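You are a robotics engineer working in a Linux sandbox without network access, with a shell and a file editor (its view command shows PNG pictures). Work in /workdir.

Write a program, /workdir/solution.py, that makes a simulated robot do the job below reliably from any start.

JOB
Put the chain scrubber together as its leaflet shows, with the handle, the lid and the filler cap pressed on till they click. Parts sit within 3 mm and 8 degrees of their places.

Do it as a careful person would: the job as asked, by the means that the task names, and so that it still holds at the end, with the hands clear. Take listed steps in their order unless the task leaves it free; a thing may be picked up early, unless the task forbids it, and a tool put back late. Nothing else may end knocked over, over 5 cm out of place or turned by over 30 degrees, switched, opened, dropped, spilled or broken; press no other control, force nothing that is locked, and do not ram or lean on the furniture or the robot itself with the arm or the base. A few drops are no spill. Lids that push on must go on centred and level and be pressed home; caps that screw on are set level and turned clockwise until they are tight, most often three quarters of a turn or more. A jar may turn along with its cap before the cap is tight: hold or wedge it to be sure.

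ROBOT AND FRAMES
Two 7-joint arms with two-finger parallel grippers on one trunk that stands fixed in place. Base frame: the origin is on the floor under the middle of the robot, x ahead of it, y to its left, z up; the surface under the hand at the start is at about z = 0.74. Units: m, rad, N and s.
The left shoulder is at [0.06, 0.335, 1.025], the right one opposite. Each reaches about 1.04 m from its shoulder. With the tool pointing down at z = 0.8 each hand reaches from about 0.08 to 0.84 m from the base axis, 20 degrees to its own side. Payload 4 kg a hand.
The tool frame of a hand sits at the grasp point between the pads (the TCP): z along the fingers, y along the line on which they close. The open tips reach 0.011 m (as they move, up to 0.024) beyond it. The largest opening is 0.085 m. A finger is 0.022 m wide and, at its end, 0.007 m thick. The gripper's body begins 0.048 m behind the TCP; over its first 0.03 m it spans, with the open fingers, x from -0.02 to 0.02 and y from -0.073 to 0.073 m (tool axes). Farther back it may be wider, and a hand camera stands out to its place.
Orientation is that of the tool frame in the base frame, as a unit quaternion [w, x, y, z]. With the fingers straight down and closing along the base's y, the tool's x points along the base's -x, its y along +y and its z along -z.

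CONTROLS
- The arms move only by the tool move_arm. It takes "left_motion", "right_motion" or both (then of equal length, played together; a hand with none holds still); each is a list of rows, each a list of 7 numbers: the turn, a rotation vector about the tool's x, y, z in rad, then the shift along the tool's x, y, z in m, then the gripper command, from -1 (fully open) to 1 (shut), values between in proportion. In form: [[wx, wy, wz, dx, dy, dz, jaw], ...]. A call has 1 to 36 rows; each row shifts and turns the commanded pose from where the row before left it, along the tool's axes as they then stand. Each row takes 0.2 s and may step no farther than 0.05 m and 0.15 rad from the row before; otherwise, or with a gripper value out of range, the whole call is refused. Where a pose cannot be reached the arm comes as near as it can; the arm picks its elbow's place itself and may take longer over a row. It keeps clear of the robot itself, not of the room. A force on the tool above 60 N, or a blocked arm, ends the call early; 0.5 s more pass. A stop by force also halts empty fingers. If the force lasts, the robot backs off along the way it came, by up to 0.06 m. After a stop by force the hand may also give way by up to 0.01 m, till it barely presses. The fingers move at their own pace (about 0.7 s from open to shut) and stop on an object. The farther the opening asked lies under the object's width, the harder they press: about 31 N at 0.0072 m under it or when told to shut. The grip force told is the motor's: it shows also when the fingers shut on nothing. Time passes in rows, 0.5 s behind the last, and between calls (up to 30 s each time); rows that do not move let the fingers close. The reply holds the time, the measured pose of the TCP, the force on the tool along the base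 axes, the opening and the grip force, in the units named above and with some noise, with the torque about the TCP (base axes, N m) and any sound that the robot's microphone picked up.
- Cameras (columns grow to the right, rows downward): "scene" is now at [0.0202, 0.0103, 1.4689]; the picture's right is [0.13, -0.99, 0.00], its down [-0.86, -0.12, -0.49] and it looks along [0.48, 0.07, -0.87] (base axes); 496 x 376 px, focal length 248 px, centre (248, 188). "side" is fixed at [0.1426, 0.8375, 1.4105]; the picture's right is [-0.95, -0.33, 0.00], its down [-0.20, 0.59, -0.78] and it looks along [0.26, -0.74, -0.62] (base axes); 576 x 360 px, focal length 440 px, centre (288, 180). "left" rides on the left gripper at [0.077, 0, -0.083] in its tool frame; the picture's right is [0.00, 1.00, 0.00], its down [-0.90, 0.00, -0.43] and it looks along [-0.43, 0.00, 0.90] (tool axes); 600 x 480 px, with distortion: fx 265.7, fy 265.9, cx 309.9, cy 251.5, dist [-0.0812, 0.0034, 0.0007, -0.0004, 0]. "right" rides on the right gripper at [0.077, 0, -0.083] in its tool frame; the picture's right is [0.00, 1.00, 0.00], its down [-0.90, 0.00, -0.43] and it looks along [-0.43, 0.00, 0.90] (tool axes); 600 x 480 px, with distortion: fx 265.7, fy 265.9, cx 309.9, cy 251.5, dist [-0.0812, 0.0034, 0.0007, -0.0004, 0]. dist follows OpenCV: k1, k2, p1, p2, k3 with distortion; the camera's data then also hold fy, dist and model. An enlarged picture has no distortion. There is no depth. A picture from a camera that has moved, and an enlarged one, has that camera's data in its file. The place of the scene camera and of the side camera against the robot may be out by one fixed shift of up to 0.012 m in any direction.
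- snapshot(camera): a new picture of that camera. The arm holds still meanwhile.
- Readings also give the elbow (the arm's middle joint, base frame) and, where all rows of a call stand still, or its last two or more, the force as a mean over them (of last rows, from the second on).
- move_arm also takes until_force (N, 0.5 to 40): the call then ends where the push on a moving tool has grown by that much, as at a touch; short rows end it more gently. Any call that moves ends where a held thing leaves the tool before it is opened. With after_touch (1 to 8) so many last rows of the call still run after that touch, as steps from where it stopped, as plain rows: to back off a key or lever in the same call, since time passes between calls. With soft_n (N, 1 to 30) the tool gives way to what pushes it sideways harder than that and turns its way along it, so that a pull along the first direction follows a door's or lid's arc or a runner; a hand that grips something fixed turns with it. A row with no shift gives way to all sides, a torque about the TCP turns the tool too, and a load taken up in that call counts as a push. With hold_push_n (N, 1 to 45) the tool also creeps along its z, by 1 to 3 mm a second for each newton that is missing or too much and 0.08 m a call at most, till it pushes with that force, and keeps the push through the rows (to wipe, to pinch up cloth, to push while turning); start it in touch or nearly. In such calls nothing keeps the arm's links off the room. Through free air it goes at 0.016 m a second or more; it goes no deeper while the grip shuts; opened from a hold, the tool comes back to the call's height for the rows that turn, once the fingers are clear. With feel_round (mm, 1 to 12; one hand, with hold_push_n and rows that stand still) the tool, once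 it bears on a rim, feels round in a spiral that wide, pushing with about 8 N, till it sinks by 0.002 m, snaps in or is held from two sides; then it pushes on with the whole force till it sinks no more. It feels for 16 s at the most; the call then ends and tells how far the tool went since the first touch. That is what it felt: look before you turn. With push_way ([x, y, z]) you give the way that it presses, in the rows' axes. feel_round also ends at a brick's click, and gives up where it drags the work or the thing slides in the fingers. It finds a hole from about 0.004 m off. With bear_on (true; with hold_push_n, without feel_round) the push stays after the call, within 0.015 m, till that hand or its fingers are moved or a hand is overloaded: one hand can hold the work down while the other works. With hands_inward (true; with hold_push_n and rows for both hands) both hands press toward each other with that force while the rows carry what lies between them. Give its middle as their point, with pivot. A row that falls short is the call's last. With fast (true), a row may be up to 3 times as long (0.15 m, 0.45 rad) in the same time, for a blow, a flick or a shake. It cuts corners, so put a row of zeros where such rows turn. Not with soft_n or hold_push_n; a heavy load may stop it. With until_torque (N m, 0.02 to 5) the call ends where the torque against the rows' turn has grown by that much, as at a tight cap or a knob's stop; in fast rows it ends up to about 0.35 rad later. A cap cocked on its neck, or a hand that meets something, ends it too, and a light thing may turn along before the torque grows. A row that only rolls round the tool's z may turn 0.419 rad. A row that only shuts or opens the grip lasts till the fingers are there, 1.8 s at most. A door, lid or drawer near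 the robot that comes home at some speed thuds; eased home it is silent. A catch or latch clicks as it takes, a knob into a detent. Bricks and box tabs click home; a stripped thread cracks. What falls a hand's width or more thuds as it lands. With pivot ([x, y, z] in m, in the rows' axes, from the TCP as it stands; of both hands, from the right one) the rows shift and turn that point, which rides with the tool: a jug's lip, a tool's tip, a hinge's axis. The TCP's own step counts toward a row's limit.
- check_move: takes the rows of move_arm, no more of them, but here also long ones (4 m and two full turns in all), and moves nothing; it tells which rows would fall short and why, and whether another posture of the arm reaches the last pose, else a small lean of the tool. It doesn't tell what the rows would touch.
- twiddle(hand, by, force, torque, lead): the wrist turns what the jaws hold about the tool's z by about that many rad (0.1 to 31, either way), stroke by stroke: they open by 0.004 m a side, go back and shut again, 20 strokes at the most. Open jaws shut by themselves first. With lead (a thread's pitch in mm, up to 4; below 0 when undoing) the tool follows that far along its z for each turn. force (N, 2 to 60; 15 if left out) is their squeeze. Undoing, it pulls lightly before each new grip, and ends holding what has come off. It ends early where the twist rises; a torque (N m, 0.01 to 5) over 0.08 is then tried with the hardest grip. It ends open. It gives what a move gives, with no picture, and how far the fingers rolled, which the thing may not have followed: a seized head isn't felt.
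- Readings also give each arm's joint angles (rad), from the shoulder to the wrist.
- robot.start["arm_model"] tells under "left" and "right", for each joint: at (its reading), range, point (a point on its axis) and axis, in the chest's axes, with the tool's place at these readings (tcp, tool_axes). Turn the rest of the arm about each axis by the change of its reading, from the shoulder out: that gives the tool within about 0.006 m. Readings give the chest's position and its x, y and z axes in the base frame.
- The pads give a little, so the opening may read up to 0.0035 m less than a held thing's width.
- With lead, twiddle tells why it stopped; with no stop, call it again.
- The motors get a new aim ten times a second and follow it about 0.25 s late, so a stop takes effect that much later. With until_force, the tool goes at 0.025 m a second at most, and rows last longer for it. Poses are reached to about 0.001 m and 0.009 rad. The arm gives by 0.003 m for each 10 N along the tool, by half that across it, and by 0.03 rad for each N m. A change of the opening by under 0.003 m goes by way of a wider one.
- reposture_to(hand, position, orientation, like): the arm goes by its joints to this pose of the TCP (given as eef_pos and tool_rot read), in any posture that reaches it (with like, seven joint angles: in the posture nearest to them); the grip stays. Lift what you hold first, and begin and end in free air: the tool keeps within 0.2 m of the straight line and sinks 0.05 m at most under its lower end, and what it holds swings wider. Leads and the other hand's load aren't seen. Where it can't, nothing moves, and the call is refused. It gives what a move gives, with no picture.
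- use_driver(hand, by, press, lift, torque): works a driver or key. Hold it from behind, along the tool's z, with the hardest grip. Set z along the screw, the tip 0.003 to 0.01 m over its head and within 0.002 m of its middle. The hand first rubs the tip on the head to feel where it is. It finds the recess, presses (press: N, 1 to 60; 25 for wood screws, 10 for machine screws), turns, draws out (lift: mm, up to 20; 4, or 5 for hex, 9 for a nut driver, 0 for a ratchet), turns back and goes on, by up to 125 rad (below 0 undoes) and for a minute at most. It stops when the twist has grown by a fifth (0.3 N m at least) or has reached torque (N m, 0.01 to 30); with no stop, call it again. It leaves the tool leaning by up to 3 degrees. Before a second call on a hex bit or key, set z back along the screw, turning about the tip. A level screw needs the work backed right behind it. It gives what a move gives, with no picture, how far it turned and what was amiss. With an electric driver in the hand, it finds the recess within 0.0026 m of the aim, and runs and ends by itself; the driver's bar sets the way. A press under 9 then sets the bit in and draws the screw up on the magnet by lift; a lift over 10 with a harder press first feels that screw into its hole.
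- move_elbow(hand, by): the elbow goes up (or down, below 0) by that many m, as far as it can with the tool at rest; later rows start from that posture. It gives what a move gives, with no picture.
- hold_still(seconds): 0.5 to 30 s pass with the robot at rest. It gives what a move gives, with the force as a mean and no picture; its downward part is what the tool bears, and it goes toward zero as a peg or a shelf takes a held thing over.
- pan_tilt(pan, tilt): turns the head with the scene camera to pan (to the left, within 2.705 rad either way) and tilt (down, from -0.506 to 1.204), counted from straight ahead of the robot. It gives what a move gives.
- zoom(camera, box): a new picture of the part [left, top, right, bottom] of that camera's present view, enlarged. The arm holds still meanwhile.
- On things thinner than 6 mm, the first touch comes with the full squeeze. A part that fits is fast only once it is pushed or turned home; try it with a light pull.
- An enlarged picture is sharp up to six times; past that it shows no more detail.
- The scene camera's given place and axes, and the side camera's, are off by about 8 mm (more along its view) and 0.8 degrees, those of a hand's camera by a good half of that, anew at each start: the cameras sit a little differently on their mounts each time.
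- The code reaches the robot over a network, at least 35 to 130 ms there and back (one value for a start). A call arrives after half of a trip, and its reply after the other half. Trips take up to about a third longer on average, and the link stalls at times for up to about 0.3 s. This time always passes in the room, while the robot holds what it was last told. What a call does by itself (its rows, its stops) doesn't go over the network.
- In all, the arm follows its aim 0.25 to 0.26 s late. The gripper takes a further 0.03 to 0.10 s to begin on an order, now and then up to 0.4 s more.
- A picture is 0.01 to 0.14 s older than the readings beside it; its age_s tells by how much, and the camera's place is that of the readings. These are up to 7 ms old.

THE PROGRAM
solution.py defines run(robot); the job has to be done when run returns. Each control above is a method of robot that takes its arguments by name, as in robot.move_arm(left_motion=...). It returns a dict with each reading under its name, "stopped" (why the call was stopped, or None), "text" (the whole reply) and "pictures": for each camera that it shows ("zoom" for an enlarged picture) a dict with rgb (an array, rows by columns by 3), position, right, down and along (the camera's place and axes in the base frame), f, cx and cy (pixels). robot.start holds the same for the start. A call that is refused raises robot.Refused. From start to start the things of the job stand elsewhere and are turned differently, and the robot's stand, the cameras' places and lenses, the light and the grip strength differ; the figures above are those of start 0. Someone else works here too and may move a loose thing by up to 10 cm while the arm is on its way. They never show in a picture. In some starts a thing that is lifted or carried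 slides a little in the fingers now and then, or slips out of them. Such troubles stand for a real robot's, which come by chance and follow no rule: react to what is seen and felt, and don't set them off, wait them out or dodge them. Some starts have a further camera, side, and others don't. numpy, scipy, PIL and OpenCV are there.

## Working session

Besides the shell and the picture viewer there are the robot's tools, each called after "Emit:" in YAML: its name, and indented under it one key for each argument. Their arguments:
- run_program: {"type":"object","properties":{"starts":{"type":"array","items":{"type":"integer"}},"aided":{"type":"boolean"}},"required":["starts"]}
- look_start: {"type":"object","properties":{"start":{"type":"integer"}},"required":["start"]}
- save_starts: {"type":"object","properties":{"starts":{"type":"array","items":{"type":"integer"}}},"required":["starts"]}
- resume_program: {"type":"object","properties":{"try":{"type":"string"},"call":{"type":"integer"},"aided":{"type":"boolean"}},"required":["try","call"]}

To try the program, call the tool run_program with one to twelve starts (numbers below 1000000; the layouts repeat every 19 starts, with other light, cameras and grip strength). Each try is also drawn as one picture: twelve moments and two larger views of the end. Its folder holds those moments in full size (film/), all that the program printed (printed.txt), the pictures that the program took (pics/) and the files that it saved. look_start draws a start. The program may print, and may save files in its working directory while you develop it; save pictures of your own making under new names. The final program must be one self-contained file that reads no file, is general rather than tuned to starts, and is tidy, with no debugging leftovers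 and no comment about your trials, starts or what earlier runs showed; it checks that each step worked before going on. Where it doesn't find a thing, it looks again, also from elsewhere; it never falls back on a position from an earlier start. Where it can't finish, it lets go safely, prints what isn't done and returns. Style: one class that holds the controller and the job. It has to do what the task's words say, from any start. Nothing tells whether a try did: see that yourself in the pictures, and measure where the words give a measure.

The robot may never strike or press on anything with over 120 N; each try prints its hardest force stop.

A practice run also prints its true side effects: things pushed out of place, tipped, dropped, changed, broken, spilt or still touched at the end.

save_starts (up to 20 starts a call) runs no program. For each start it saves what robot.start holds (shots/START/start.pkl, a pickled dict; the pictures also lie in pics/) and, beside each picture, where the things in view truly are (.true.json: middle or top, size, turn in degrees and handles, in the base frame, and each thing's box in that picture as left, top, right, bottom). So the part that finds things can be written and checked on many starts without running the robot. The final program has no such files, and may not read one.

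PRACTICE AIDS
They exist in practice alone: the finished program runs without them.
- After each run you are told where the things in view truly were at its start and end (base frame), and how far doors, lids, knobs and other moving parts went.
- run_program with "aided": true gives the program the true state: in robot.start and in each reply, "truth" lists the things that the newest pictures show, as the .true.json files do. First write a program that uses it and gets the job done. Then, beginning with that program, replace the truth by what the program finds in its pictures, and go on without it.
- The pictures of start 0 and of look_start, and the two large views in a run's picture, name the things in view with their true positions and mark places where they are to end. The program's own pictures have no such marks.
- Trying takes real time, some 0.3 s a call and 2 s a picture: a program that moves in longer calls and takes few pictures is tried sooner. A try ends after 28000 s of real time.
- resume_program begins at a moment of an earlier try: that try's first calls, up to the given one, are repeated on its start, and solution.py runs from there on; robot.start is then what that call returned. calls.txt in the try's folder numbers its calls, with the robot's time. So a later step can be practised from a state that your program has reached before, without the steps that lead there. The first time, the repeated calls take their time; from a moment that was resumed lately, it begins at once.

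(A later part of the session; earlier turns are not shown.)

```bash
cd /workdir; ls; wc -l src/*; cat mk.sh; cat ed.py; cat src/z_dev.py
```

```text
ba.py
boards.pkl
brief.sh
cal11.pkl
cal11r.pkl
dev.py
ed.py
exlib.py
mk.sh
mont.py
pics
rect.py
runs
shots
show.sh
solution.py
src
src_021
start0
sv.py
t1.py
t10.py
t11.py
t12.py
t13.py
t14.py
t2.py
t3.py
t4.py
t5.py
t6.py
t7.py
t8.py
t9.py
v
x1.py
x2.py
x3.py
x4.py
x5.py
  393 src/a_geom.py
  163 src/b_vision.py
  157 src/c_detect.py
  618 src/d_job.py
   86 src/z_dev.py
 1417 total
cd /workdir; cat src/[a-d]*.py src/z_dev.py $1 > solution.py && python3 -c "import solution"
def sub(f,a,b,n=1):
    f='/workdir/src/'+{'a':'a_geom','b':'b_vision','c':'c_detect','d':'d_job','z':'z_dev'}[f]+'.py'
    s=open(f).read(); assert s.count(a)==1 or (n==0 and a in s),(f,a,s.count(a)); open(f,'w').write(s.replace(a,b))
def between(f,a,b,new):
    f='/workdir/src/'+{'a':'a_geom','b':'b_vision','c':'c_detect','d':'d_job','z':'z_dev'}[f]+'.py'
    s=open(f).read(); assert s.count(a)==1,(a,s.count(a)); i=s.index(a); j=s.index(b,i+1) if b else len(s); open(f,'w').write(s[:i]+new+s[j:])


import pickle, traceback, builtins, os, threading, sys
def watchdog(seconds):
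    main = threading.get_ident()
    def bark():
        open('trace.txt', 'a').write('WATCHDOG\n' + ''.join(traceback.format_stack(sys._current_frames()[main])[-6:])); os._exit(3)
    t = threading.Timer(seconds, bark); t.daemon = True; t.start()
from PIL import Image
np.set_printoptions(suppress=True, linewidth=200)
NAMES = {'scrubber body': 'body', 'scrubber lid': 'lid', 'scrap tray': 'tray', 'brush stand': 'stand', 'wiper pad': 'pad', 'brush wheel': 'wheel', 'guide roller': 'roller', 'scrubber handle': 'handle', 'swarf magnet': 'magnet', 'filler cap': 'cap', 'side brush': 'brush'}
def mid_of(n):
    P = np.vstack(KINDS[n].solid); mid = (P.min(0) + P.max(0)) / 2
    if n == 'stand': mid[2] = 0.0145
    return mid
LINES = []; MAXL = 8
def print(*a):
    if str(a[0]).startswith('Giving') and 'nowhere' not in a[0]: builtins.print(traceback.format_exc()[-700:])
    LINES.append(f"{Dev.count} " + ' '.join(map(str, a))); open('trace.txt', 'a').write(LINES[-1] + '\n')

class Dev(Assembler):
    count = 0; log = []; truth = []; known = {}
    def call(self, control, **a):
        before = self.readings.get(a.get('hand', '') + '_joint angles')
        r = super().call(control, **a); Dev.count += 1
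        if r.get('truth') and r.get('pictures'): self.truth = r['truth']
        if r.get('pictures'): self.lastpic = list(r['pictures'].values())[0]
        if control == 'reposture_to': print('REPOSTURE', a['hand'], before)
        if 'feel_round' in a: print('FEEL', r['text'].split('time_s')[0][:300].replace('\n', ' '), r['text'][-200:].replace('\n', ' ') if Dev.count < 70 else '')
        self.text = r['text']
        if r.get('heard'): print('HEARD', r['heard'])
        if r['stopped'] and 'as much as was asked' not in r['stopped']: print('STOP', r['stopped'])
        for h in HANDS:
            if norm(r.get(h + '_ft_force', 0)) > 12: print('FORCE', h, r[h + '_ft_force'])
        return r
    def versus(self, name, T):
        name = name.replace('closed ', ''); ts = [t for t in self.truth if NAMES.get(t['name']) == part_of(name)]; c = apply(T, mid_of(name))
        if not ts: return ''
        t = min(ts, key=lambda t: norm(c - t['centre'])); per = np.degrees(KINDS[name].period)
        return f"| {((c - t['centre']) / MM).round(1)} {(np.degrees(heading(T)) - t['yaw'] + per / 2) % per - per / 2 if per else 0:.1f} tilt {t['tilt']}"
    def note(self, what, view, thing, fits, say=True):
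        o = [f"q{getattr(f, 'quality', getattr(f, 'score', 0)):.2f} d{((f.T[:3, 3] - thing.T[:3, 3]) / MM).round(1)}" + (f" {f.tint.round(2)}" if hasattr(f, 'tint') else '') for f in fits[:3]]
        if say: print(what, thing.name, *o, self.versus(thing.name, fits[0].T if fits else thing.T))
        name = f"{view.count:03d}_{what}_{thing.name.split()[0]}"
        Image.fromarray(view.raw).save(name + '.png')
        self.log.append(dict(name=name, kind=thing.name, view={k: v for k, v in vars(view).items() if k not in ('rgb', 'raw')}, T=fits[0].T if fits else thing.T, guess=thing.T, hidden=view.covers, truth=self.truth, body=self.body.T, in_hand=getattr(thing, 'in_hand', None)))
    def move(self, hand, *poses):
        q = self.joints(hand)
        try: super().move(hand, *poses)
        except RuntimeError:
            p = posture(hand, poses[-1])
            print('SHORT', q.round(1), '->', self.joints(hand).round(1), poses[-1][:3, 3].round(2), poses[-1][:3, 2].round(1), f'{p.reach:.2f} {p.bend:.2f} {p.twist:.2f}', self.text.split('time_s')[0][:260].replace('\n', ' ')); raise
    def look(self, *a):
        v = super().look(*a); v.raw, v.count = self.lastpic['rgb'], self.count; return v
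    def noted(self, views, thing, fits):
        fits = sorted(fits, key=lambda p: -p[0].quality); f, n = fits[0]
        other = [(round(float(g.quality), 2), m) for g, m in fits if m != n or (KINDS[n].period > 4 and abs(heading(inv(g.T) @ f.T)) > 1)][:1]
        for v in views: self.note('inspect', v, SimpleNamespace(name=n, T=thing.T), [f], v is views[0])
        print('  next', other)
    def plan(self, thing, ways):
        p = super().plan(thing, ways)
        line = f"plan {thing.name} {p.cost:.1f} {p.hand} {p.way.grasp[2, 0]:.2f} {thing.T[:2, 3].round(3)} -> {p.way.outcome}"
        if not LINES or line not in LINES[-1]: print(line)
        return p
    def rearrange(self, thing):
        print('rearrange', thing.name); super().rearrange(thing)
    def take_stock(self, view):
        super().take_stock(view); name = f"{self.count:03d}_stock"
        if self.truth: self.call('snapshot', camera='scene')
        print('stock', *[f"{t.name} {t.score:.2f} {self.versus(t.name, t.T)};" for t in self.things if t.seat is None])
        Image.fromarray(view.rgb.astype(np.uint8)).save(name + '.png')
        self.log.append(dict(name=name, kind='stock', view={k: v for k, v in vars(view).items() if k not in ('rgb', 'wide')}, truth=self.truth, body=self.body.T))
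    def trace(self, hand, what, ref):
        d = self.tool(hand)[:3, 3] - ref[:3, 3]
        print(f"  {what[:50]} d {(d / MM).round(1)} F {self.readings[hand + '_ft_force']} gap {self.gap(hand)} q3,6,7 {[self.readings[hand + '_joint angles'][k] for k in (2, 5, 6)]} ({posture(hand, self.tool(hand)).twist:.2f}) t {self.readings['time_s']}")

def verdict(d):
    return 'steps ' + str(sum(t.seat is not None for t in d.things))

def run(robot):
    watchdog(2400); d = Dev(robot)
    try: d.run()
    except Exception: builtins.print(traceback.format_exc()[-900:])
    if d.truth: builtins.print(verdict(d))
    pickle.dump(d.log, open('log.pkl', 'wb'))
    builtins.print('\n'.join([l[:130] for l in LINES if any(w in l for w in ('Trouble', 'Giving', 'ot done', 'rearr'))][:MAXL]))
```

```bash
cd /workdir; cat src/d_job.py | head -420
```

```text
# ---------------------------------------------------------------- the controller and the job

class Assembler:
    """Moves the arms, keeps track of the things on the table and works through the leaflet.

    A step that goes wrong raises RuntimeError; its part is then sought anew and the step tried again.
    """

    TRAVEL_Z = TABLE_Z + 0.15
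    FINGER_ROOM = 0.016
    PARKED_JOINTS = np.array([-0.79, 0.27, 0, 1.58, 0, 1.29, 0])

    def __init__(self, robot):
        self.robot = robot
        self.readings = dict(robot.start)
        self.lens = dict(robot.start["pictures"])
        self.aim = {hand: self.tool(hand) for hand in HANDS}
        self.opening = dict.fromkeys(HANDS, FULL_GAP)
        self.given_mount = {hand: inv(self.tool(hand)) @ camera_pose(self.lens[hand]) for hand in HANDS}
        self.mount = {**self.given_mount, "scene": np.eye(4)}
        self.parked = set()
        self.things, self.boards, self.open_spots = [], [], []
        self.body = self.held = self.first_view = self.latest_view = None
        self.last_place = self.aim["right"]
        self.disturbed, self.mistaken, self.failed_grasps = set(), [], []
        self.clicked = False

    # ------------------------------------------------------------ moving

    def call(self, control, **arguments):
        reply = getattr(self.robot, control)(**arguments)
        self.readings.update(reply)
        self.clicked |= any(sound in str(reply.get("heard")) for sound in ("snap", "click"))
        return reply

    def tool(self, hand):
        w, x, y, z = self.readings[f"{hand}_tool_rot"]
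        return pose(self.readings[f"{hand}_eef_pos"], Rotation.from_quat((x, y, z, w)).as_rotvec())

    def gap(self, hand):
        return self.readings[f"{hand}_finger_gap"]

    def joints(self, hand):
        return np.array(self.readings[f"{hand}_joint angles"])

    def height_over(self, hand, target):
        return self.tool(hand)[2, 3] - target[2, 3]

    def follow(self, hand, poses, **options):
        """Plays poses as rows and returns why the hand was stopped, if it was."""
        jaw = float(np.clip(1 - 2 * self.opening[hand] / FULL_GAP, -1, 1))
        self.parked.discard(hand)
        for first in range(0, len(poses), 36):
            start, part = self.aim[hand], poses[first:first + 36]
            steps = [inv(before) @ after for before, after in zip([start, *part], part)]
            rows = [[*turn_of(step).tolist(), *step[:3, 3].tolist(), jaw] for step in steps]
            stopped = self.call("move_arm", **{f"{hand}_motion": rows}, **options)["stopped"]
            self.aim[hand] = self.tool(hand) if stopped else part[-1]
            if stopped:
                return stopped
        return None

    def move(self, hand, *poses):
        """Moves through free air along the poses, and comes to rest."""
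        stopped = self.follow(hand, [*poses, poses[-1], poses[-1]])
        miss = inv(poses[-1]) @ self.tool(hand)
        if stopped or norm(miss[:3, 3]) > 0.012 or norm(turn_of(miss)) > 0.06:
            self.aim[hand] = self.tool(hand)
            raise RuntimeError(f"the {hand} hand did not arrive ({stopped or 'out of reach'})")
        self.aim[hand] = self.aim[hand] @ pose(turn=0.05 * turn_of(miss))

    def go(self, hand, target, stride=0.03):
        self.move(hand, *line(self.aim[hand], target, stride=stride))

    def creep(self, hand, target, force=4.0, stride=0.002):
        """Moves slowly in a straight line, and returns whether a touch ended the move."""
        way = target[:3, 3] - self.aim[hand][:3, 3]
        way /= norm(way) + 1e-9
        stopped = self.follow(hand, line(self.aim[hand], target, stride=stride), until_force=force)
        miss = self.tool(hand)[:3, 3] - target[:3, 3]
        # The arm scatters about its aim, so one reading corrects the aim that is kept here only in part.
        self.aim[hand] = shifted(target, way * (way @ miss) if stopped else miss * (0.2, 0.2, 0.4))
        return bool(stopped)

    def feel_in(self, hand):
        """Bears down lightly and circles until the held part sinks into its opening."""
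        down = -self.tool(hand)[2, :3]
        self.follow(hand, [self.aim[hand]] * 3, hold_push_n=6, feel_round=2, push_way=down.tolist())
        self.aim[hand] = self.tool(hand)

    def grip(self, hand, opening):
        self.opening[hand] = opening
        self.follow(hand, [self.aim[hand]])

    def obstacles(self, but=()):
        """The face planes of the leaflets, the wall behind them, the trunk and boxes round the things on the table."""
        corners = [apply(board, LEAFLET) for board in self.boards]
        for thing in self.things:
            if not any(thing is other for other in (*but, self.held)):
                solid = KINDS[thing.name].solid
                corners += placed(thing.T, map(bounding_box, solid if thing is self.body else [np.vstack(solid)]))
        wall = max((board[0, 3] for board in self.boards), default=1) + LEAFLET[:, 0].max()
        bounds = np.array([[(-1, 0, 0, wall)], [(1, 0, 0, -SHOULDER[0])]])
        return [*(ConvexHull(points).equations for points in corners), *bounds]

    def travel(self, hand, target):
        """Goes up, across with the tool upright, and down to a pose, at the lowest height that is clear."""
        here = self.aim[hand]
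        # Turn the way round that keeps the last joint within its range.
        spin = (bearing(hand, upright(target)) - bearing(hand, upright(here))
                - SIDE[hand] * (posture(hand, upright(target)).twist - self.joints(hand)[6]))
        spin += wrap(heading(target) - heading(here) - spin)
        points, obstacles = gripper_points(round(max(self.gap(hand), self.opening[hand]), 3)), self.obstacles()
        if self.held:
            points = np.vstack([points, apply(self.held.in_hand, surface_points(KINDS[self.held.name].solid))])
        routes = []
        for rise, back in itertools.product((0, 0.07, 0.14, 0.21), (0, 0.06)):
            height = max(self.TRAVEL_Z + rise, min(here[2, 3], target[2, 3]))
            start, end = (raised(T, max(height - T[2, 3], 0)) for T in (here, target))
            first, last = (shifted(upright(T), (-back, 0, 0)) for T in (start, end))
            nearby = abs(start - end).max() < 0.07 and abs(spin) < 1
            across = line(start, end) if nearby else line(start, first) + line(first, last, spin) + line(last, end)
            room = min((clearance(apply(T, points), obstacles) for T in across), default=1)
            routes.append((room, line(here, start) + across + line(end, target)))
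            if room > 0.02:
                break
        self.move(hand, *max(routes, key=lambda route: route[0])[1], target)

    def park(self, hand):
        """Takes a hand out of the way, and brings its arm back into the usual posture if it has left that."""
        if hand in self.parked:
            return
        rest = tool_down((0.35, 0.625 * SIDE[hand], TABLE_Z + 0.3), np.pi + SIDE[hand] * np.pi / 4)
        try:
            self.travel(hand, rest)
        except RuntimeError:
            self.follow(hand, line(self.aim[hand], shifted(self.aim[hand], (rest - self.aim[hand])[:3, 3] * (1, 0, 1))))
        if abs(self.joints(hand) - self.PARKED_JOINTS).max() > 0.6 or apart(self.tool(hand), rest) > 0.012:
            x, y, z, w = Rotation.from_matrix(rest[:3, :3]).as_quat().tolist()
            self.call("reposture_to", hand=hand, position=rest[:3, 3].tolist(), orientation=[w, x, y, z],
                      like=self.PARKED_JOINTS.tolist())
            self.aim[hand] = rest
        self.parked.add(hand)

    def make_room_for(self, hand):
        self.park("left" if hand == "right" else "right")

    def hover(self, hand, target):
        """Travels to a pose to look from, or as near it as the leaflets allow."""
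        points, obstacles = gripper_points(round(self.opening[hand], 3)), self.obstacles(but=self.things)
        poses = [shifted(target, (-back, 0, back / 2)) for back in np.arange(0, 0.15, 0.01)]
        self.travel(hand, max(poses, key=lambda T: min(clearance(apply(T, points), obstacles), 0.025)))

    # ------------------------------------------------------------ seeing

    def zoom(self, camera, T, points, margin):
        """An enlarged picture of the points from a camera that stands at the pose T."""
        lens = self.lens[camera]
        local = apply(inv(T), points)
        flat, border = np.clip(local[:, :2] / local[:, 2:], -1.3, 1.3), margin / local[:, 2].mean()
        flat *= 1 + lens.get("dist", [0])[0] * (flat ** 2).sum(1, keepdims=True)
        size = np.array(lens["rgb"].shape[1::-1])
        half = size * np.clip(((np.ptp(flat, axis=0) / 2 + border) * lens["f"] / size).max(), 1 / 12, 0.45)
        middle = np.clip((flat.min(0) + flat.max(0)) / 2 * lens["f"] + (lens["cx"], lens["cy"]), half, size - half)
        frame = np.r_[middle - half, middle + half].round().astype(int).tolist()
        return self.call("zoom", camera=camera, box=frame)["pictures"]["zoom"]

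    def look(self, hand, points, margin):
        """A view of some points and their surroundings from a hand's camera; its first two covers are the fingers."""
        picture = self.zoom(hand, self.tool(hand) @ self.mount[hand], points, margin)
        # The picture tells the hand's turn more finely than the readings do.
        tool = camera_pose(picture) @ inv(self.given_mount[hand])
        tool[:3, 3] = self.tool(hand)[:3, 3]
        view = make_view(picture, tool @ self.mount[hand])
        view.carrier, view.covers = tool, placed(tool, np.split(np.vstack(finger_shape(self.gap(hand))), 2))
        if self.held:
            view.covers += placed(tool @ self.held.in_hand, KINDS[self.held.name].solid)
        return view

    def look_around(self, hand, points):
        view = self.look(hand, points, 0.1)
        view.covers += [apply(board, LEAFLET * (0.3, 1, 0.3)) for board in self.boards]
        view.table = table_colour(view, middle_of(points)[:2], (0.12, 0.12))
        return view

    def look_down(self, points, turn=0):
        """Brings the handier hand over some points, turned from its easiest pose, and looks around them."""
        over = tool_down((*middle_of(points)[:2], max(points[:, 2].max() + 0.06, TABLE_Z + 0.13)), 0)
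        hand = min(HANDS, key=lambda side: abs(posture(side, over).reach - 0.48) + 0.05 * (side in self.parked))
        self.make_room_for(hand)
        self.opening[hand] = FULL_GAP
        self.hover(hand, tool_down(over[:3, 3], bearing(hand, over) + np.pi + turn) @ pose((0.02, 0, 0)))
        return self.look_around(hand, points)

    def overview(self):
        """Parks the hands, finds the leaflets and returns a detailed view of the table from the head."""
        for hand in HANDS:
            self.park(hand)
        picture = self.call("snapshot", camera="scene")["pictures"]["scene"]
        T = camera_pose(picture) @ self.mount["scene"]
        spots = itertools.product((0.31, 0.54), (-0.3, 0.05, 0.4), [TABLE_Z])
        view = mosaic([make_view(self.zoom("scene", T, [spot], 0.2), T) for spot in spots])
        view.carrier, view.wide = camera_pose(picture), make_view(picture, T)
        view.table = table_colour(view, (0.4, 0.1), (0.1, 0.35))
        self.find_boards(view)
        self.latest_view = view
        return view

    def sweep(self):
        """Yields views from the hands all over the table, beginning where a hand last worked."""
        spots = [pose((x, y, 0)) for x in (0.31, 0.48) for y in np.arange(-0.4, 0.6, 0.18)]
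        for spot in sorted([self.last_place, *spots], key=lambda T: apart(T, self.last_place)):
            yield self.look_down(box((-30, 30), (-30, 30), (0, 20)) + (*spot[:2, 3], TABLE_Z))

    def find_boards(self, view):
        self.boards = find_leaflets(view.wide)
        view.covers = [apply(board, LEAFLET) for board in self.boards]

    def sightings(self, view, name):
        """Where a kind of thing seems to lie loose on the table, the likeliest place first."""
        def loose(seen):
            in_body = "body" not in name and (abs((inv(self.body.T) @ seen.T)[:2, 3]) < (0.078, 0.026)).all()
            return seen.T[0, 3] > 0.19 and not in_body

        found = list(filter(loose, find(view, name)))
        for seen in found:
            misses = sum(part_of(name) == part and apart(seen.T, T) < 0.015 for part, T in self.mistaken)
            remoteness = max(norm(seen.T[:2, 3] - (0.4, 0.05)) - 0.5, 0)
            seen.score -= 0.2 * misses + remoteness
        return sorted(found, key=lambda seen: -seen.score)

    def take_stock(self, view):
        """Renews the list of loose things from a view of the whole table."""
        self.things = [thing for thing in self.things if thing is self.body or thing.seat is not None]
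        wanted = [step.name for step in STEPS[len(self.things) - 1:]] + ["stand", "tray"]
        for name in dict.fromkeys(wanted):
            self.things += self.sightings(view, name)[:wanted.count(name)]

    def set_pose(self, thing, T):
        thing.T = T
        for other in self.things:
            if other.seat is not None:
                other.T = self.body.T @ other.seat

    def survey(self):
        view = self.overview()
        for seen in self.sightings(view, self.body.name)[:1]:
            if 0.008 < apart(seen.T, self.body.T) < 0.13:
                self.set_pose(self.body, nearest_alike(seen.T, self.body.T, np.pi))
        self.take_stock(view)
        return view

    def sight(self, hand, thing):
        """Finds a thing again within a hand's breadth of its last known place."""
        view = self.look_around(hand, corners_of(thing))
        seen = [seen for seen in self.sightings(view, thing.name) if apart(seen.T, thing.T) < 0.13]
        self.note("sight", view, thing, seen)
        if not seen:
            self.mistaken.append((part_of(thing.name), thing.T))
            raise RuntimeError(f"the {thing.name} is not where it was")
        best = max(seen, key=lambda item: item.score - 4 * apart(item.T, thing.T))
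        self.set_pose(thing, nearest_alike(best.T, thing.T, min(KINDS[thing.name].period, np.pi)))

    def inspect(self, thing):
        """Looks at a part from three sides to tell how it lies, and returns whether it is there."""
        views = [self.look_down(corners_of(thing), turn) for turn in (-2, 0, 2)]
        guesses = [thing] + [seen for view in views for name in ways_to_lie(thing.name) for seen in find(view, name)
                             if apart(seen.T, thing.T) < 0.03]
        fits = [(fit(views, KINDS[guess.name], T, freedom_of(KINDS[guess.name], 0.005, 0.1, 0.003), 0.004), guess.name)
                for guess in guesses for T in easily_confused(KINDS[guess.name], guess.T)]
        found, name = max(fits, key=lambda pair: pair[0].quality)
        self.noted(views, thing, fits)
        if found.quality < 0.55:
            self.mistaken.append((part_of(name), thing.T))
            return False
        thing.name, thing.T = name, found.T
        return True

    def seek(self, part):
        """Finds a part however it lies, first where the head camera suggests and then with the hands' cameras."""
        visited = []
        for view in itertools.chain([self.survey()], self.sweep()):
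            found = [seen for name in ways_to_lie(part) for seen in self.sightings(view, name)]
            taken = [thing.T for thing in self.things if thing.name in HANDLING and thing.name != part]
            for seen in found:
                seen.score += 0.25 * is_new(seen, self.latest_view, self.first_view)
                seen.score -= 0.3 * any(apart(seen.T, T) < 0.012 for T in taken)
            for seen in sorted(found, key=lambda item: -item.score):
                if seen.score > 0.55 and all(apart(seen.T, T) > 0.02 for T in visited):
                    visited.append(seen.T)
                    if self.inspect(seen):
                        self.things = [seen] + [thing for thing in self.things if thing.seat is not None
                                                or thing.name != part or apart(thing.T, seen.T) > 0.04]
                        return seen
        raise LookupError(f"the {part} is nowhere to be seen")

    def measure(self, hand, thing, search=0.003):
        """Measures a thing that is about where it is thought to be, and returns whether it was there."""
        view, model = self.look(hand, corners_of(thing), 3 * search), KINDS[thing.name]
        found = fit([view], model, thing.T, freedom_of(model, search, 0.1), search)
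        self.note("measure", view, thing, [found])
        if found.quality > 0.5:
            self.set_pose(thing, found.T)
        return found.quality > 0.5

    def holds(self, hand):
        return bool(self.held) and self.gap(hand) > self.opening[hand] + 0.003

    def measure_held(self, hand):
        """Measures where the held part sits in the fingers, in which it may have slid down."""
        thing = self.held
        if not self.holds(hand):
            raise RuntimeError(f"the {thing.name} has slipped out")
        thing.T = self.tool(hand) @ thing.in_hand
        view = self.look(hand, corners_of(thing), 0.01)
        view.covers = view.covers[:2]
        level = pose(view.carrier[:3, 3], (0, 0, heading(view.carrier)))
        offset = inv(level) @ view.carrier @ thing.in_hand
        model = reframed(KINDS[thing.name], offset, keys=np.zeros_like(KINDS[thing.name].keys))
        fits = [fit([view], model, raised(level, -slide), (0, 0.001, 0.002, 0, 0, 0), 0.001)
                for slide in np.arange(-0.002, 0.015, 0.002)]
        found = max(fits, key=lambda item: item.quality - 15 * abs((item.T - level)[2, 3]))
        found.T = found.T @ offset
        self.note("held", view, thing, [found])
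        if found.quality > 0.5:
            thing.in_hand = inv(view.carrier) @ found.T

    def calibrate(self, hand):
        """Finds how the camera really sits on a hand, by looking at the body from several sides."""
        model, sightings, agreement = KINDS["body"], [], 0
        self.mount[hand] = self.given_mount[hand]
        way = np.sign(SIDE[hand] * self.joints(hand)[6]) or 1
        self.make_room_for(hand)
        for turn, height, aside in ((-2, 0.19, 0), (-1, 0.115, 0), (0, 0.17, 0.05), (1, 0.115, 0), (2, 0.14, -0.05)):
            yaw = bearing(hand, self.body.T) + np.pi + way * turn
            self.hover(hand, tool_down((*self.body.T[:2, 3], TABLE_Z + height), yaw) @ pose((0, aside, 0)))
            if not sightings:
                self.sight(hand, self.body)
            view = self.look(hand, corners_of(self.body), 0.012)
            found, flipped = (fit([view], model, self.body.T @ at(yaw=flip), (0.005, 0.005, 0.005, 0.01, 0.01, 0.02),
                                  0.006 if len(sightings) > 1 else 0.014) for flip in (0, np.pi))
            self.note("calib", view, self.body, [found, flipped])
            if found.quality < 0.55:
                raise RuntimeError("the body was lost from sight")
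            agreement += found.quality - flipped.quality
            sightings.append((view, found))
            self.mount[hand], self.body.T = solve_mount(sightings, self.given_mount[hand], self.body.T, 0.1)
        if agreement < 0:
            self.body.T = self.body.T @ at(yaw=np.pi)

    def prepare(self):
        """Finds the body, calibrates all cameras on it and takes stock of the parts."""
        self.call("pan_tilt", pan=0.25, tilt=1.05)
        for hand in sorted(set(HANDS) - self.parked):
            x, _, z = self.aim[hand][:3, 3]
            self.go(hand, shifted(self.aim[hand], (min(0.4 - x, -0.01), 0, max(TABLE_Z + 0.29 - z, 0))))
        views = itertools.chain([self.overview()], self.sweep())
        self.body = next((seen for view in views for seen in self.sightings(view, "body") if seen.score > 0.35), None)
        if not self.body:
            raise LookupError("the body is nowhere to be seen")
        self.things = [self.body]
        for hand in HANDS:
            self.calibrate(hand)
        view = self.overview()
        for seen in self.sightings(view, "body")[:1]:
            found = fit([view], KINDS["body"], nearest_alike(seen.T, self.body.T, np.pi), [0.02] * 5 + [0.05], 0.005)
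            self.mount["scene"] = solve_mount([(view, found)], np.eye(4), self.body.T, 0)[0]
            view.T = view.wide.T = view.carrier @ self.mount["scene"]
        self.find_boards(view)
        self.take_stock(view)
        self.first_view = view
        places = [thing.T[:2, 3] for thing in self.things if thing.name in HANDLING]
        self.open_spots = [np.r_[(one + other) / 2, TABLE_Z] for one, other in itertools.combinations(places, 2)]

    # ------------------------------------------------------------ the job

    def ways_in(self, step):
        """The ways to hold a part that suit its seat."""
        how, obstacles = step.how, self.obstacles(but=self.things)
        beside_wall = abs(step.seat[1, 3]) > 0.023
        for roll, lean in itertools.product(like_turns(min(KINDS[step.name].period, np.pi)), (0, -0.23, 0.23)):
            grasp = leaning(how.tool @ at(yaw=roll), how.width, lean)
            if not (lean and beside_wall and grasp[1, 2] * step.seat[1, 3] > 0):
                yield SimpleNamespace(grasp=grasp, width=how.width, outcome=step.name, cost=8 * bool(lean),
                                      frame=np.eye(4), goals=[self.body.T @ step.seat], obstacles=obstacles)

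    def ways_aside(self, thing):
        """The ways to move a part to one of the roomiest spots on the table."""
        obstacles = self.obstacles(but=[thing])
        spots = sorted(self.open_spots, key=lambda spot: -clearance(spot[None], obstacles))[:4]
        for way in regrips(thing.name):
            rest = -np.vstack(KINDS[way.outcome].solid)[:, 2].min()
            way.goals = [raised(pose(spot, (0, 0, yaw)), rest) for spot in spots for yaw in like_turns(0)]
            way.obstacles = obstacles
            yield way

    def plan(self, thing, ways):
        """Chooses a hand, a way to hold the part, its goal, and of the part's like poses the one that suits them."""
        obstacles, options = self.obstacles(but=[thing]), []
        for hand, way in itertools.product(HANDS, ways):
            gap, puts = way.width + self.FINGER_ROOM, [goal @ inv(way.frame) @ way.grasp for goal in way.goals]
            put_cost, best = min((awkwardness(hand, put, gap, way.obstacles), k) for k, put in enumerate(puts))
            for turn in like_turns(KINDS[thing.name].period):
                T = thing.T @ at(yaw=turn)
                tool = T @ way.grasp
                spin = abs(posture(hand, puts[best]).twist - posture(hand, tool).twist)
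                failures = sum(hand == side and abs(tool - other).max() < 0.05 for side, other in self.failed_grasps)
                cost = (way.cost + put_cost + awkwardness(hand, tool, gap, obstacles)
                        + 0.3 * spin + 0.7 * (hand in self.parked) + 60 * failures)
                options.append(SimpleNamespace(cost=cost, hand=hand, way=way, T=T, goal=way.goals[best]))
        return min(options, key=lambda option: option.cost)

    def approach(self, thing, ways):
        """Brings a hand close to a part, following the part if it has been moved, and returns the plan."""
        name = thing.name
        for _ in range(4):
            plan = self.plan(thing, ways)
            hand, grasp, thing.T = plan.hand, plan.way.grasp, plan.T
```

```bash
cd /workdir; cat src/d_job.py | tail -n +421
```

```text
            self.make_room_for(hand)
            self.opening[hand] = FULL_GAP
            self.failed_grasps.append((hand, thing.T @ grasp))
            self.hover(hand, backed(thing.T @ grasp, 0.09))
            if self.measure(hand, thing, 0.005):
                self.opening[hand] = plan.way.width + self.FINGER_ROOM
                self.go(hand, backed(thing.T @ grasp, 0.032))
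                if self.measure(hand, thing):
                    return plan
            else:
                self.sight(hand, thing)
                if not self.inspect(thing) or KINDS[thing.name].righted != KINDS[name].righted:
                    break
            self.failed_grasps.pop()
        raise RuntimeError(f"the {thing.name} could not be measured")

    def fetch(self, thing, ways):
        """Picks a part up in one of the ways and returns the plan; a grasp counts as failed until it has worked."""
        plan = self.approach(thing, list(ways))
        hand, way, target = plan.hand, plan.way, thing.T @ plan.way.grasp
        self.go(hand, backed(target, 0.026))
        if self.creep(hand, backed(target, 0.004), 5, 0.004) or self.creep(hand, target, 5):
            raise RuntimeError(f"the fingers met something on their way to the {thing.name}")
        self.grip(hand, way.width + 0.003)
        self.grip(hand, way.width - 0.008)
        self.trace(hand, "gripped", target)
        if abs(self.gap(hand) - way.width) > 0.003:
            raise RuntimeError(f"the {thing.name} is not in the fingers")
        self.failed_grasps.pop()
        miss = inv(self.tool(hand)) @ target
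        thing.in_hand = shifted(inv(way.grasp) @ way.frame, miss[:3, 3] * (1, 0, 1))
        self.held, thing.name, thing.origin = thing, way.outcome, thing.T @ way.frame
        self.go(hand, raised(self.aim[hand], 0.06), stride=0.015)
        self.measure_held(hand)
        return plan

    def release(self, hand):
        self.grip(hand, min(self.gap(hand) + 0.006, FULL_GAP))
        self.held = None
        self.go(hand, backed(self.aim[hand], 0.03), stride=0.01)

    def set_down(self, hand, T):
        """Lowers the held part at a pose until it rests, and lets go of it."""
        target = T @ inv(self.held.in_hand)
        self.held.T = T
        self.travel(hand, raised(target, 0.03))
        if not self.creep(hand, raised(target, 0.003), 3, 0.003):
            self.creep(hand, raised(target, -0.003), 2.5, 0.001)
        self.release(hand)

    def rearrange(self, thing):
        """Moves a part into the open, and turns it a quarter turn towards upright if it has toppled."""
        plan = self.fetch(thing, self.ways_aside(thing))
        self.set_down(plan.hand, plan.goal)
        if not self.inspect(thing):
            raise RuntimeError(f"the {thing.name} has not stayed where it was set down")

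    def easiest(self, hands, poses):
        """Of some hands and some tool poses in the body's frame, the pair that is easiest to get to."""
        obstacles = self.obstacles(but=self.things)

        def cost(option):
            hand, T = option[0], self.body.T @ option[1]
            spin = abs(posture(hand, T).twist - posture(hand, self.aim[hand]).twist)
            return awkwardness(hand, T, FULL_GAP, obstacles) + spin + 10 * (hand in self.parked)

        return min(itertools.product(hands, poses), key=cost)

    def measure_body(self, hand, vantage):
        """Measures the body from a tool pose that is given in the body's frame, following it if it was moved."""
        for _ in range(3):
            self.hover(hand, self.body.T @ vantage)
            if self.measure(hand, self.body):
                return
            self.hover(hand, raised(self.aim[hand], 0.1))
            self.sight(hand, self.body)
        raise RuntimeError("the body could not be measured")

    def lead_in(self, plan, step):
        """Lowers the held part into its guides, measuring anew and shifting a little whenever it catches."""
        hand, thing, how = plan.hand, self.held, step.how
        over_seat = raised(step.seat @ inv(thing.in_hand), max(0.09 - step.seat[2, 3], 0.035))
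        # The lid would hide the body, so that is measured from the side.
        vantages = [raised(over_seat, 0.025) @ pose((0, aside, 0)) for aside in (-0.09, 0.09)]
        vantage = over_seat if thing.name != "lid" else self.easiest([hand], vantages)[1]
        for nudge in ((0, 0), (0, 0), (0.8, 0), (-0.8, 0), (0, 0.8), (0, -0.8)):
            self.measure_body(hand, vantage)
            self.measure_held(hand)
            target = self.body.T @ at(*nudge) @ step.seat @ inv(thing.in_hand)
            slide = (target - self.body.T @ step.seat @ plan.way.grasp)[2, 3]
            lowest = (how.drop or -0.003) - slide
            self.go(hand, raised(target, how.entry + 0.02))
            touched = any(self.creep(hand, raised(target, by)) for by in (how.entry + 0.01, how.entry + 0.003, lowest))
            self.trace(hand, f"lowered {touched}", target)
            caught = max(lowest + 0.0015, 0.004)
            if touched and self.holds(hand) and self.height_over(hand, target) > caught:
                self.feel_in(hand)
                self.trace(hand, "felt", target)
            if not (touched and self.holds(hand) and self.height_over(hand, target) > caught):
                if self.height_over(hand, target) < lowest - 0.002:
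                    self.go(hand, raised(self.aim[hand], lowest - self.height_over(hand, target)), stride=0.004)
                return
            self.go(hand, raised(target, how.entry + 0.02), stride=0.008)
        raise RuntimeError(f"the {thing.name} does not go in")

    def put_in(self, step):
        """Finds the step's part, rights it or moves it into the open if need be, and puts it in its seat."""
        thing = next((thing for thing in self.things if thing.name == step.name and thing.seat is None), None)
        # The handle's ends can be told apart only from the side.
        if not thing or step.name in self.disturbed or (step.name == "handle" and not self.inspect(thing)):
            thing = self.seek(step.name)
        for moves in itertools.count():
            if not KINDS[thing.name].righted and (moves or self.plan(thing, self.ways_in(step)).cost < IMPOSSIBLE):
                break
            if moves == 4:
                raise RuntimeError(f"the {step.name} does not stay upright")
            self.rearrange(thing)
        plan = self.fetch(thing, self.ways_in(step))
        self.clicked = False
        try:
            self.lead_in(plan, step)
        except RuntimeError:
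            # A part that slips out right over its seat may have fallen into it.
            if self.holds(plan.hand) or apart(self.tool(plan.hand) @ thing.in_hand, self.body.T @ step.seat) > 0.006:
                raise
        if self.holds(plan.hand) and not step.how.drop and not self.clicked:
            self.creep(plan.hand, raised(self.aim[plan.hand], -0.015), 20)
        thing.seat, thing.T = step.seat, self.body.T @ step.seat
        self.release(plan.hand)

    def press_home(self, thing, step):
        """Presses on a part with shut fingers until it stands at its height and, if it has a catch, has clicked."""
        if step.name == "lid":
            self.body.name = "closed body"
        hand, press = self.easiest(HANDS, [step.press @ at(yaw=roll) for roll in like_turns(np.pi)])
        height = 0
        for force, along in ((25, 0), (38, 0), (30, 55), (30, -55), (38, 0)):
            self.make_room_for(hand)
            self.opening[hand] = FULL_GAP
            self.measure_body(hand, raised(press, self.TRAVEL_Z - TABLE_Z - press[2, 3]))
            target = self.body.T @ at(along if step.name == "lid" else 0) @ press
            self.grip(hand, 0)
            self.go(hand, raised(target, step.how.entry + 0.012))
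            touched = self.creep(hand, raised(target, 0.004), 3, 0.004) or self.creep(hand, raised(target, -0.006), 3)
            if touched and (height > 0.0022 or (step.how.click and not self.clicked)):
                self.creep(hand, raised(self.aim[hand], -0.025), force if step.how.click else 8)
            self.trace(hand, f"pressed {step.name} {self.clicked}", target)
            height = self.height_over(hand, target)
            self.go(hand, raised(self.aim[hand], 0.03), stride=0.015)
            if not touched:
                self.things = [other for other in self.things if other is not thing]
                if step.name == "lid":
                    self.body.name = "body"
                raise RuntimeError(f"the {step.name} is not in its seat")
            if abs(height) < 0.0022 and (self.clicked or not step.how.click):
                return
        raise RuntimeError(f"the {step.name} does not go home")

    def install(self, step):
        if not any(thing.seat is step.seat for thing in self.things):
            self.put_in(step)
        self.press_home(next(thing for thing in self.things if thing.seat is step.seat), step)

    def let_go(self):
        """Sets a part that is still held back where it was taken from, and takes the hands away."""
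        for hand in sorted(set(HANDS) - self.parked):
            self.last_place = self.tool(hand)
            if self.holds(hand):
                self.set_down(hand, self.held.origin)
            else:
                self.release(hand)
            self.park(hand)

    def persist(self, action, part):
        """Tries an action several times, letting go after each failure, and returns whether it worked."""
        for attempt in range(5):
            try:
                if attempt:
                    self.let_go()
                action()
                return True
            except (RuntimeError, self.robot.Refused) as trouble:
                print(f"Trouble: {trouble}.")
                self.disturbed.add(part)
            except LookupError as loss:
                print(f"Giving up: {loss}.")
                break
        return False

    def run(self):
        jobs = [("body", self.prepare)] + [(step.name, functools.partial(self.install, step)) for step in STEPS]
        undone = [part for part, _ in itertools.dropwhile(lambda job: self.persist(job[1], job[0]), jobs)]
        self.persist(self.let_go, None)
        print(f"Not done: {', '.join(undone)}." if undone else "The chain scrubber is assembled.")


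def run(robot):
    Assembler(robot).run()
```

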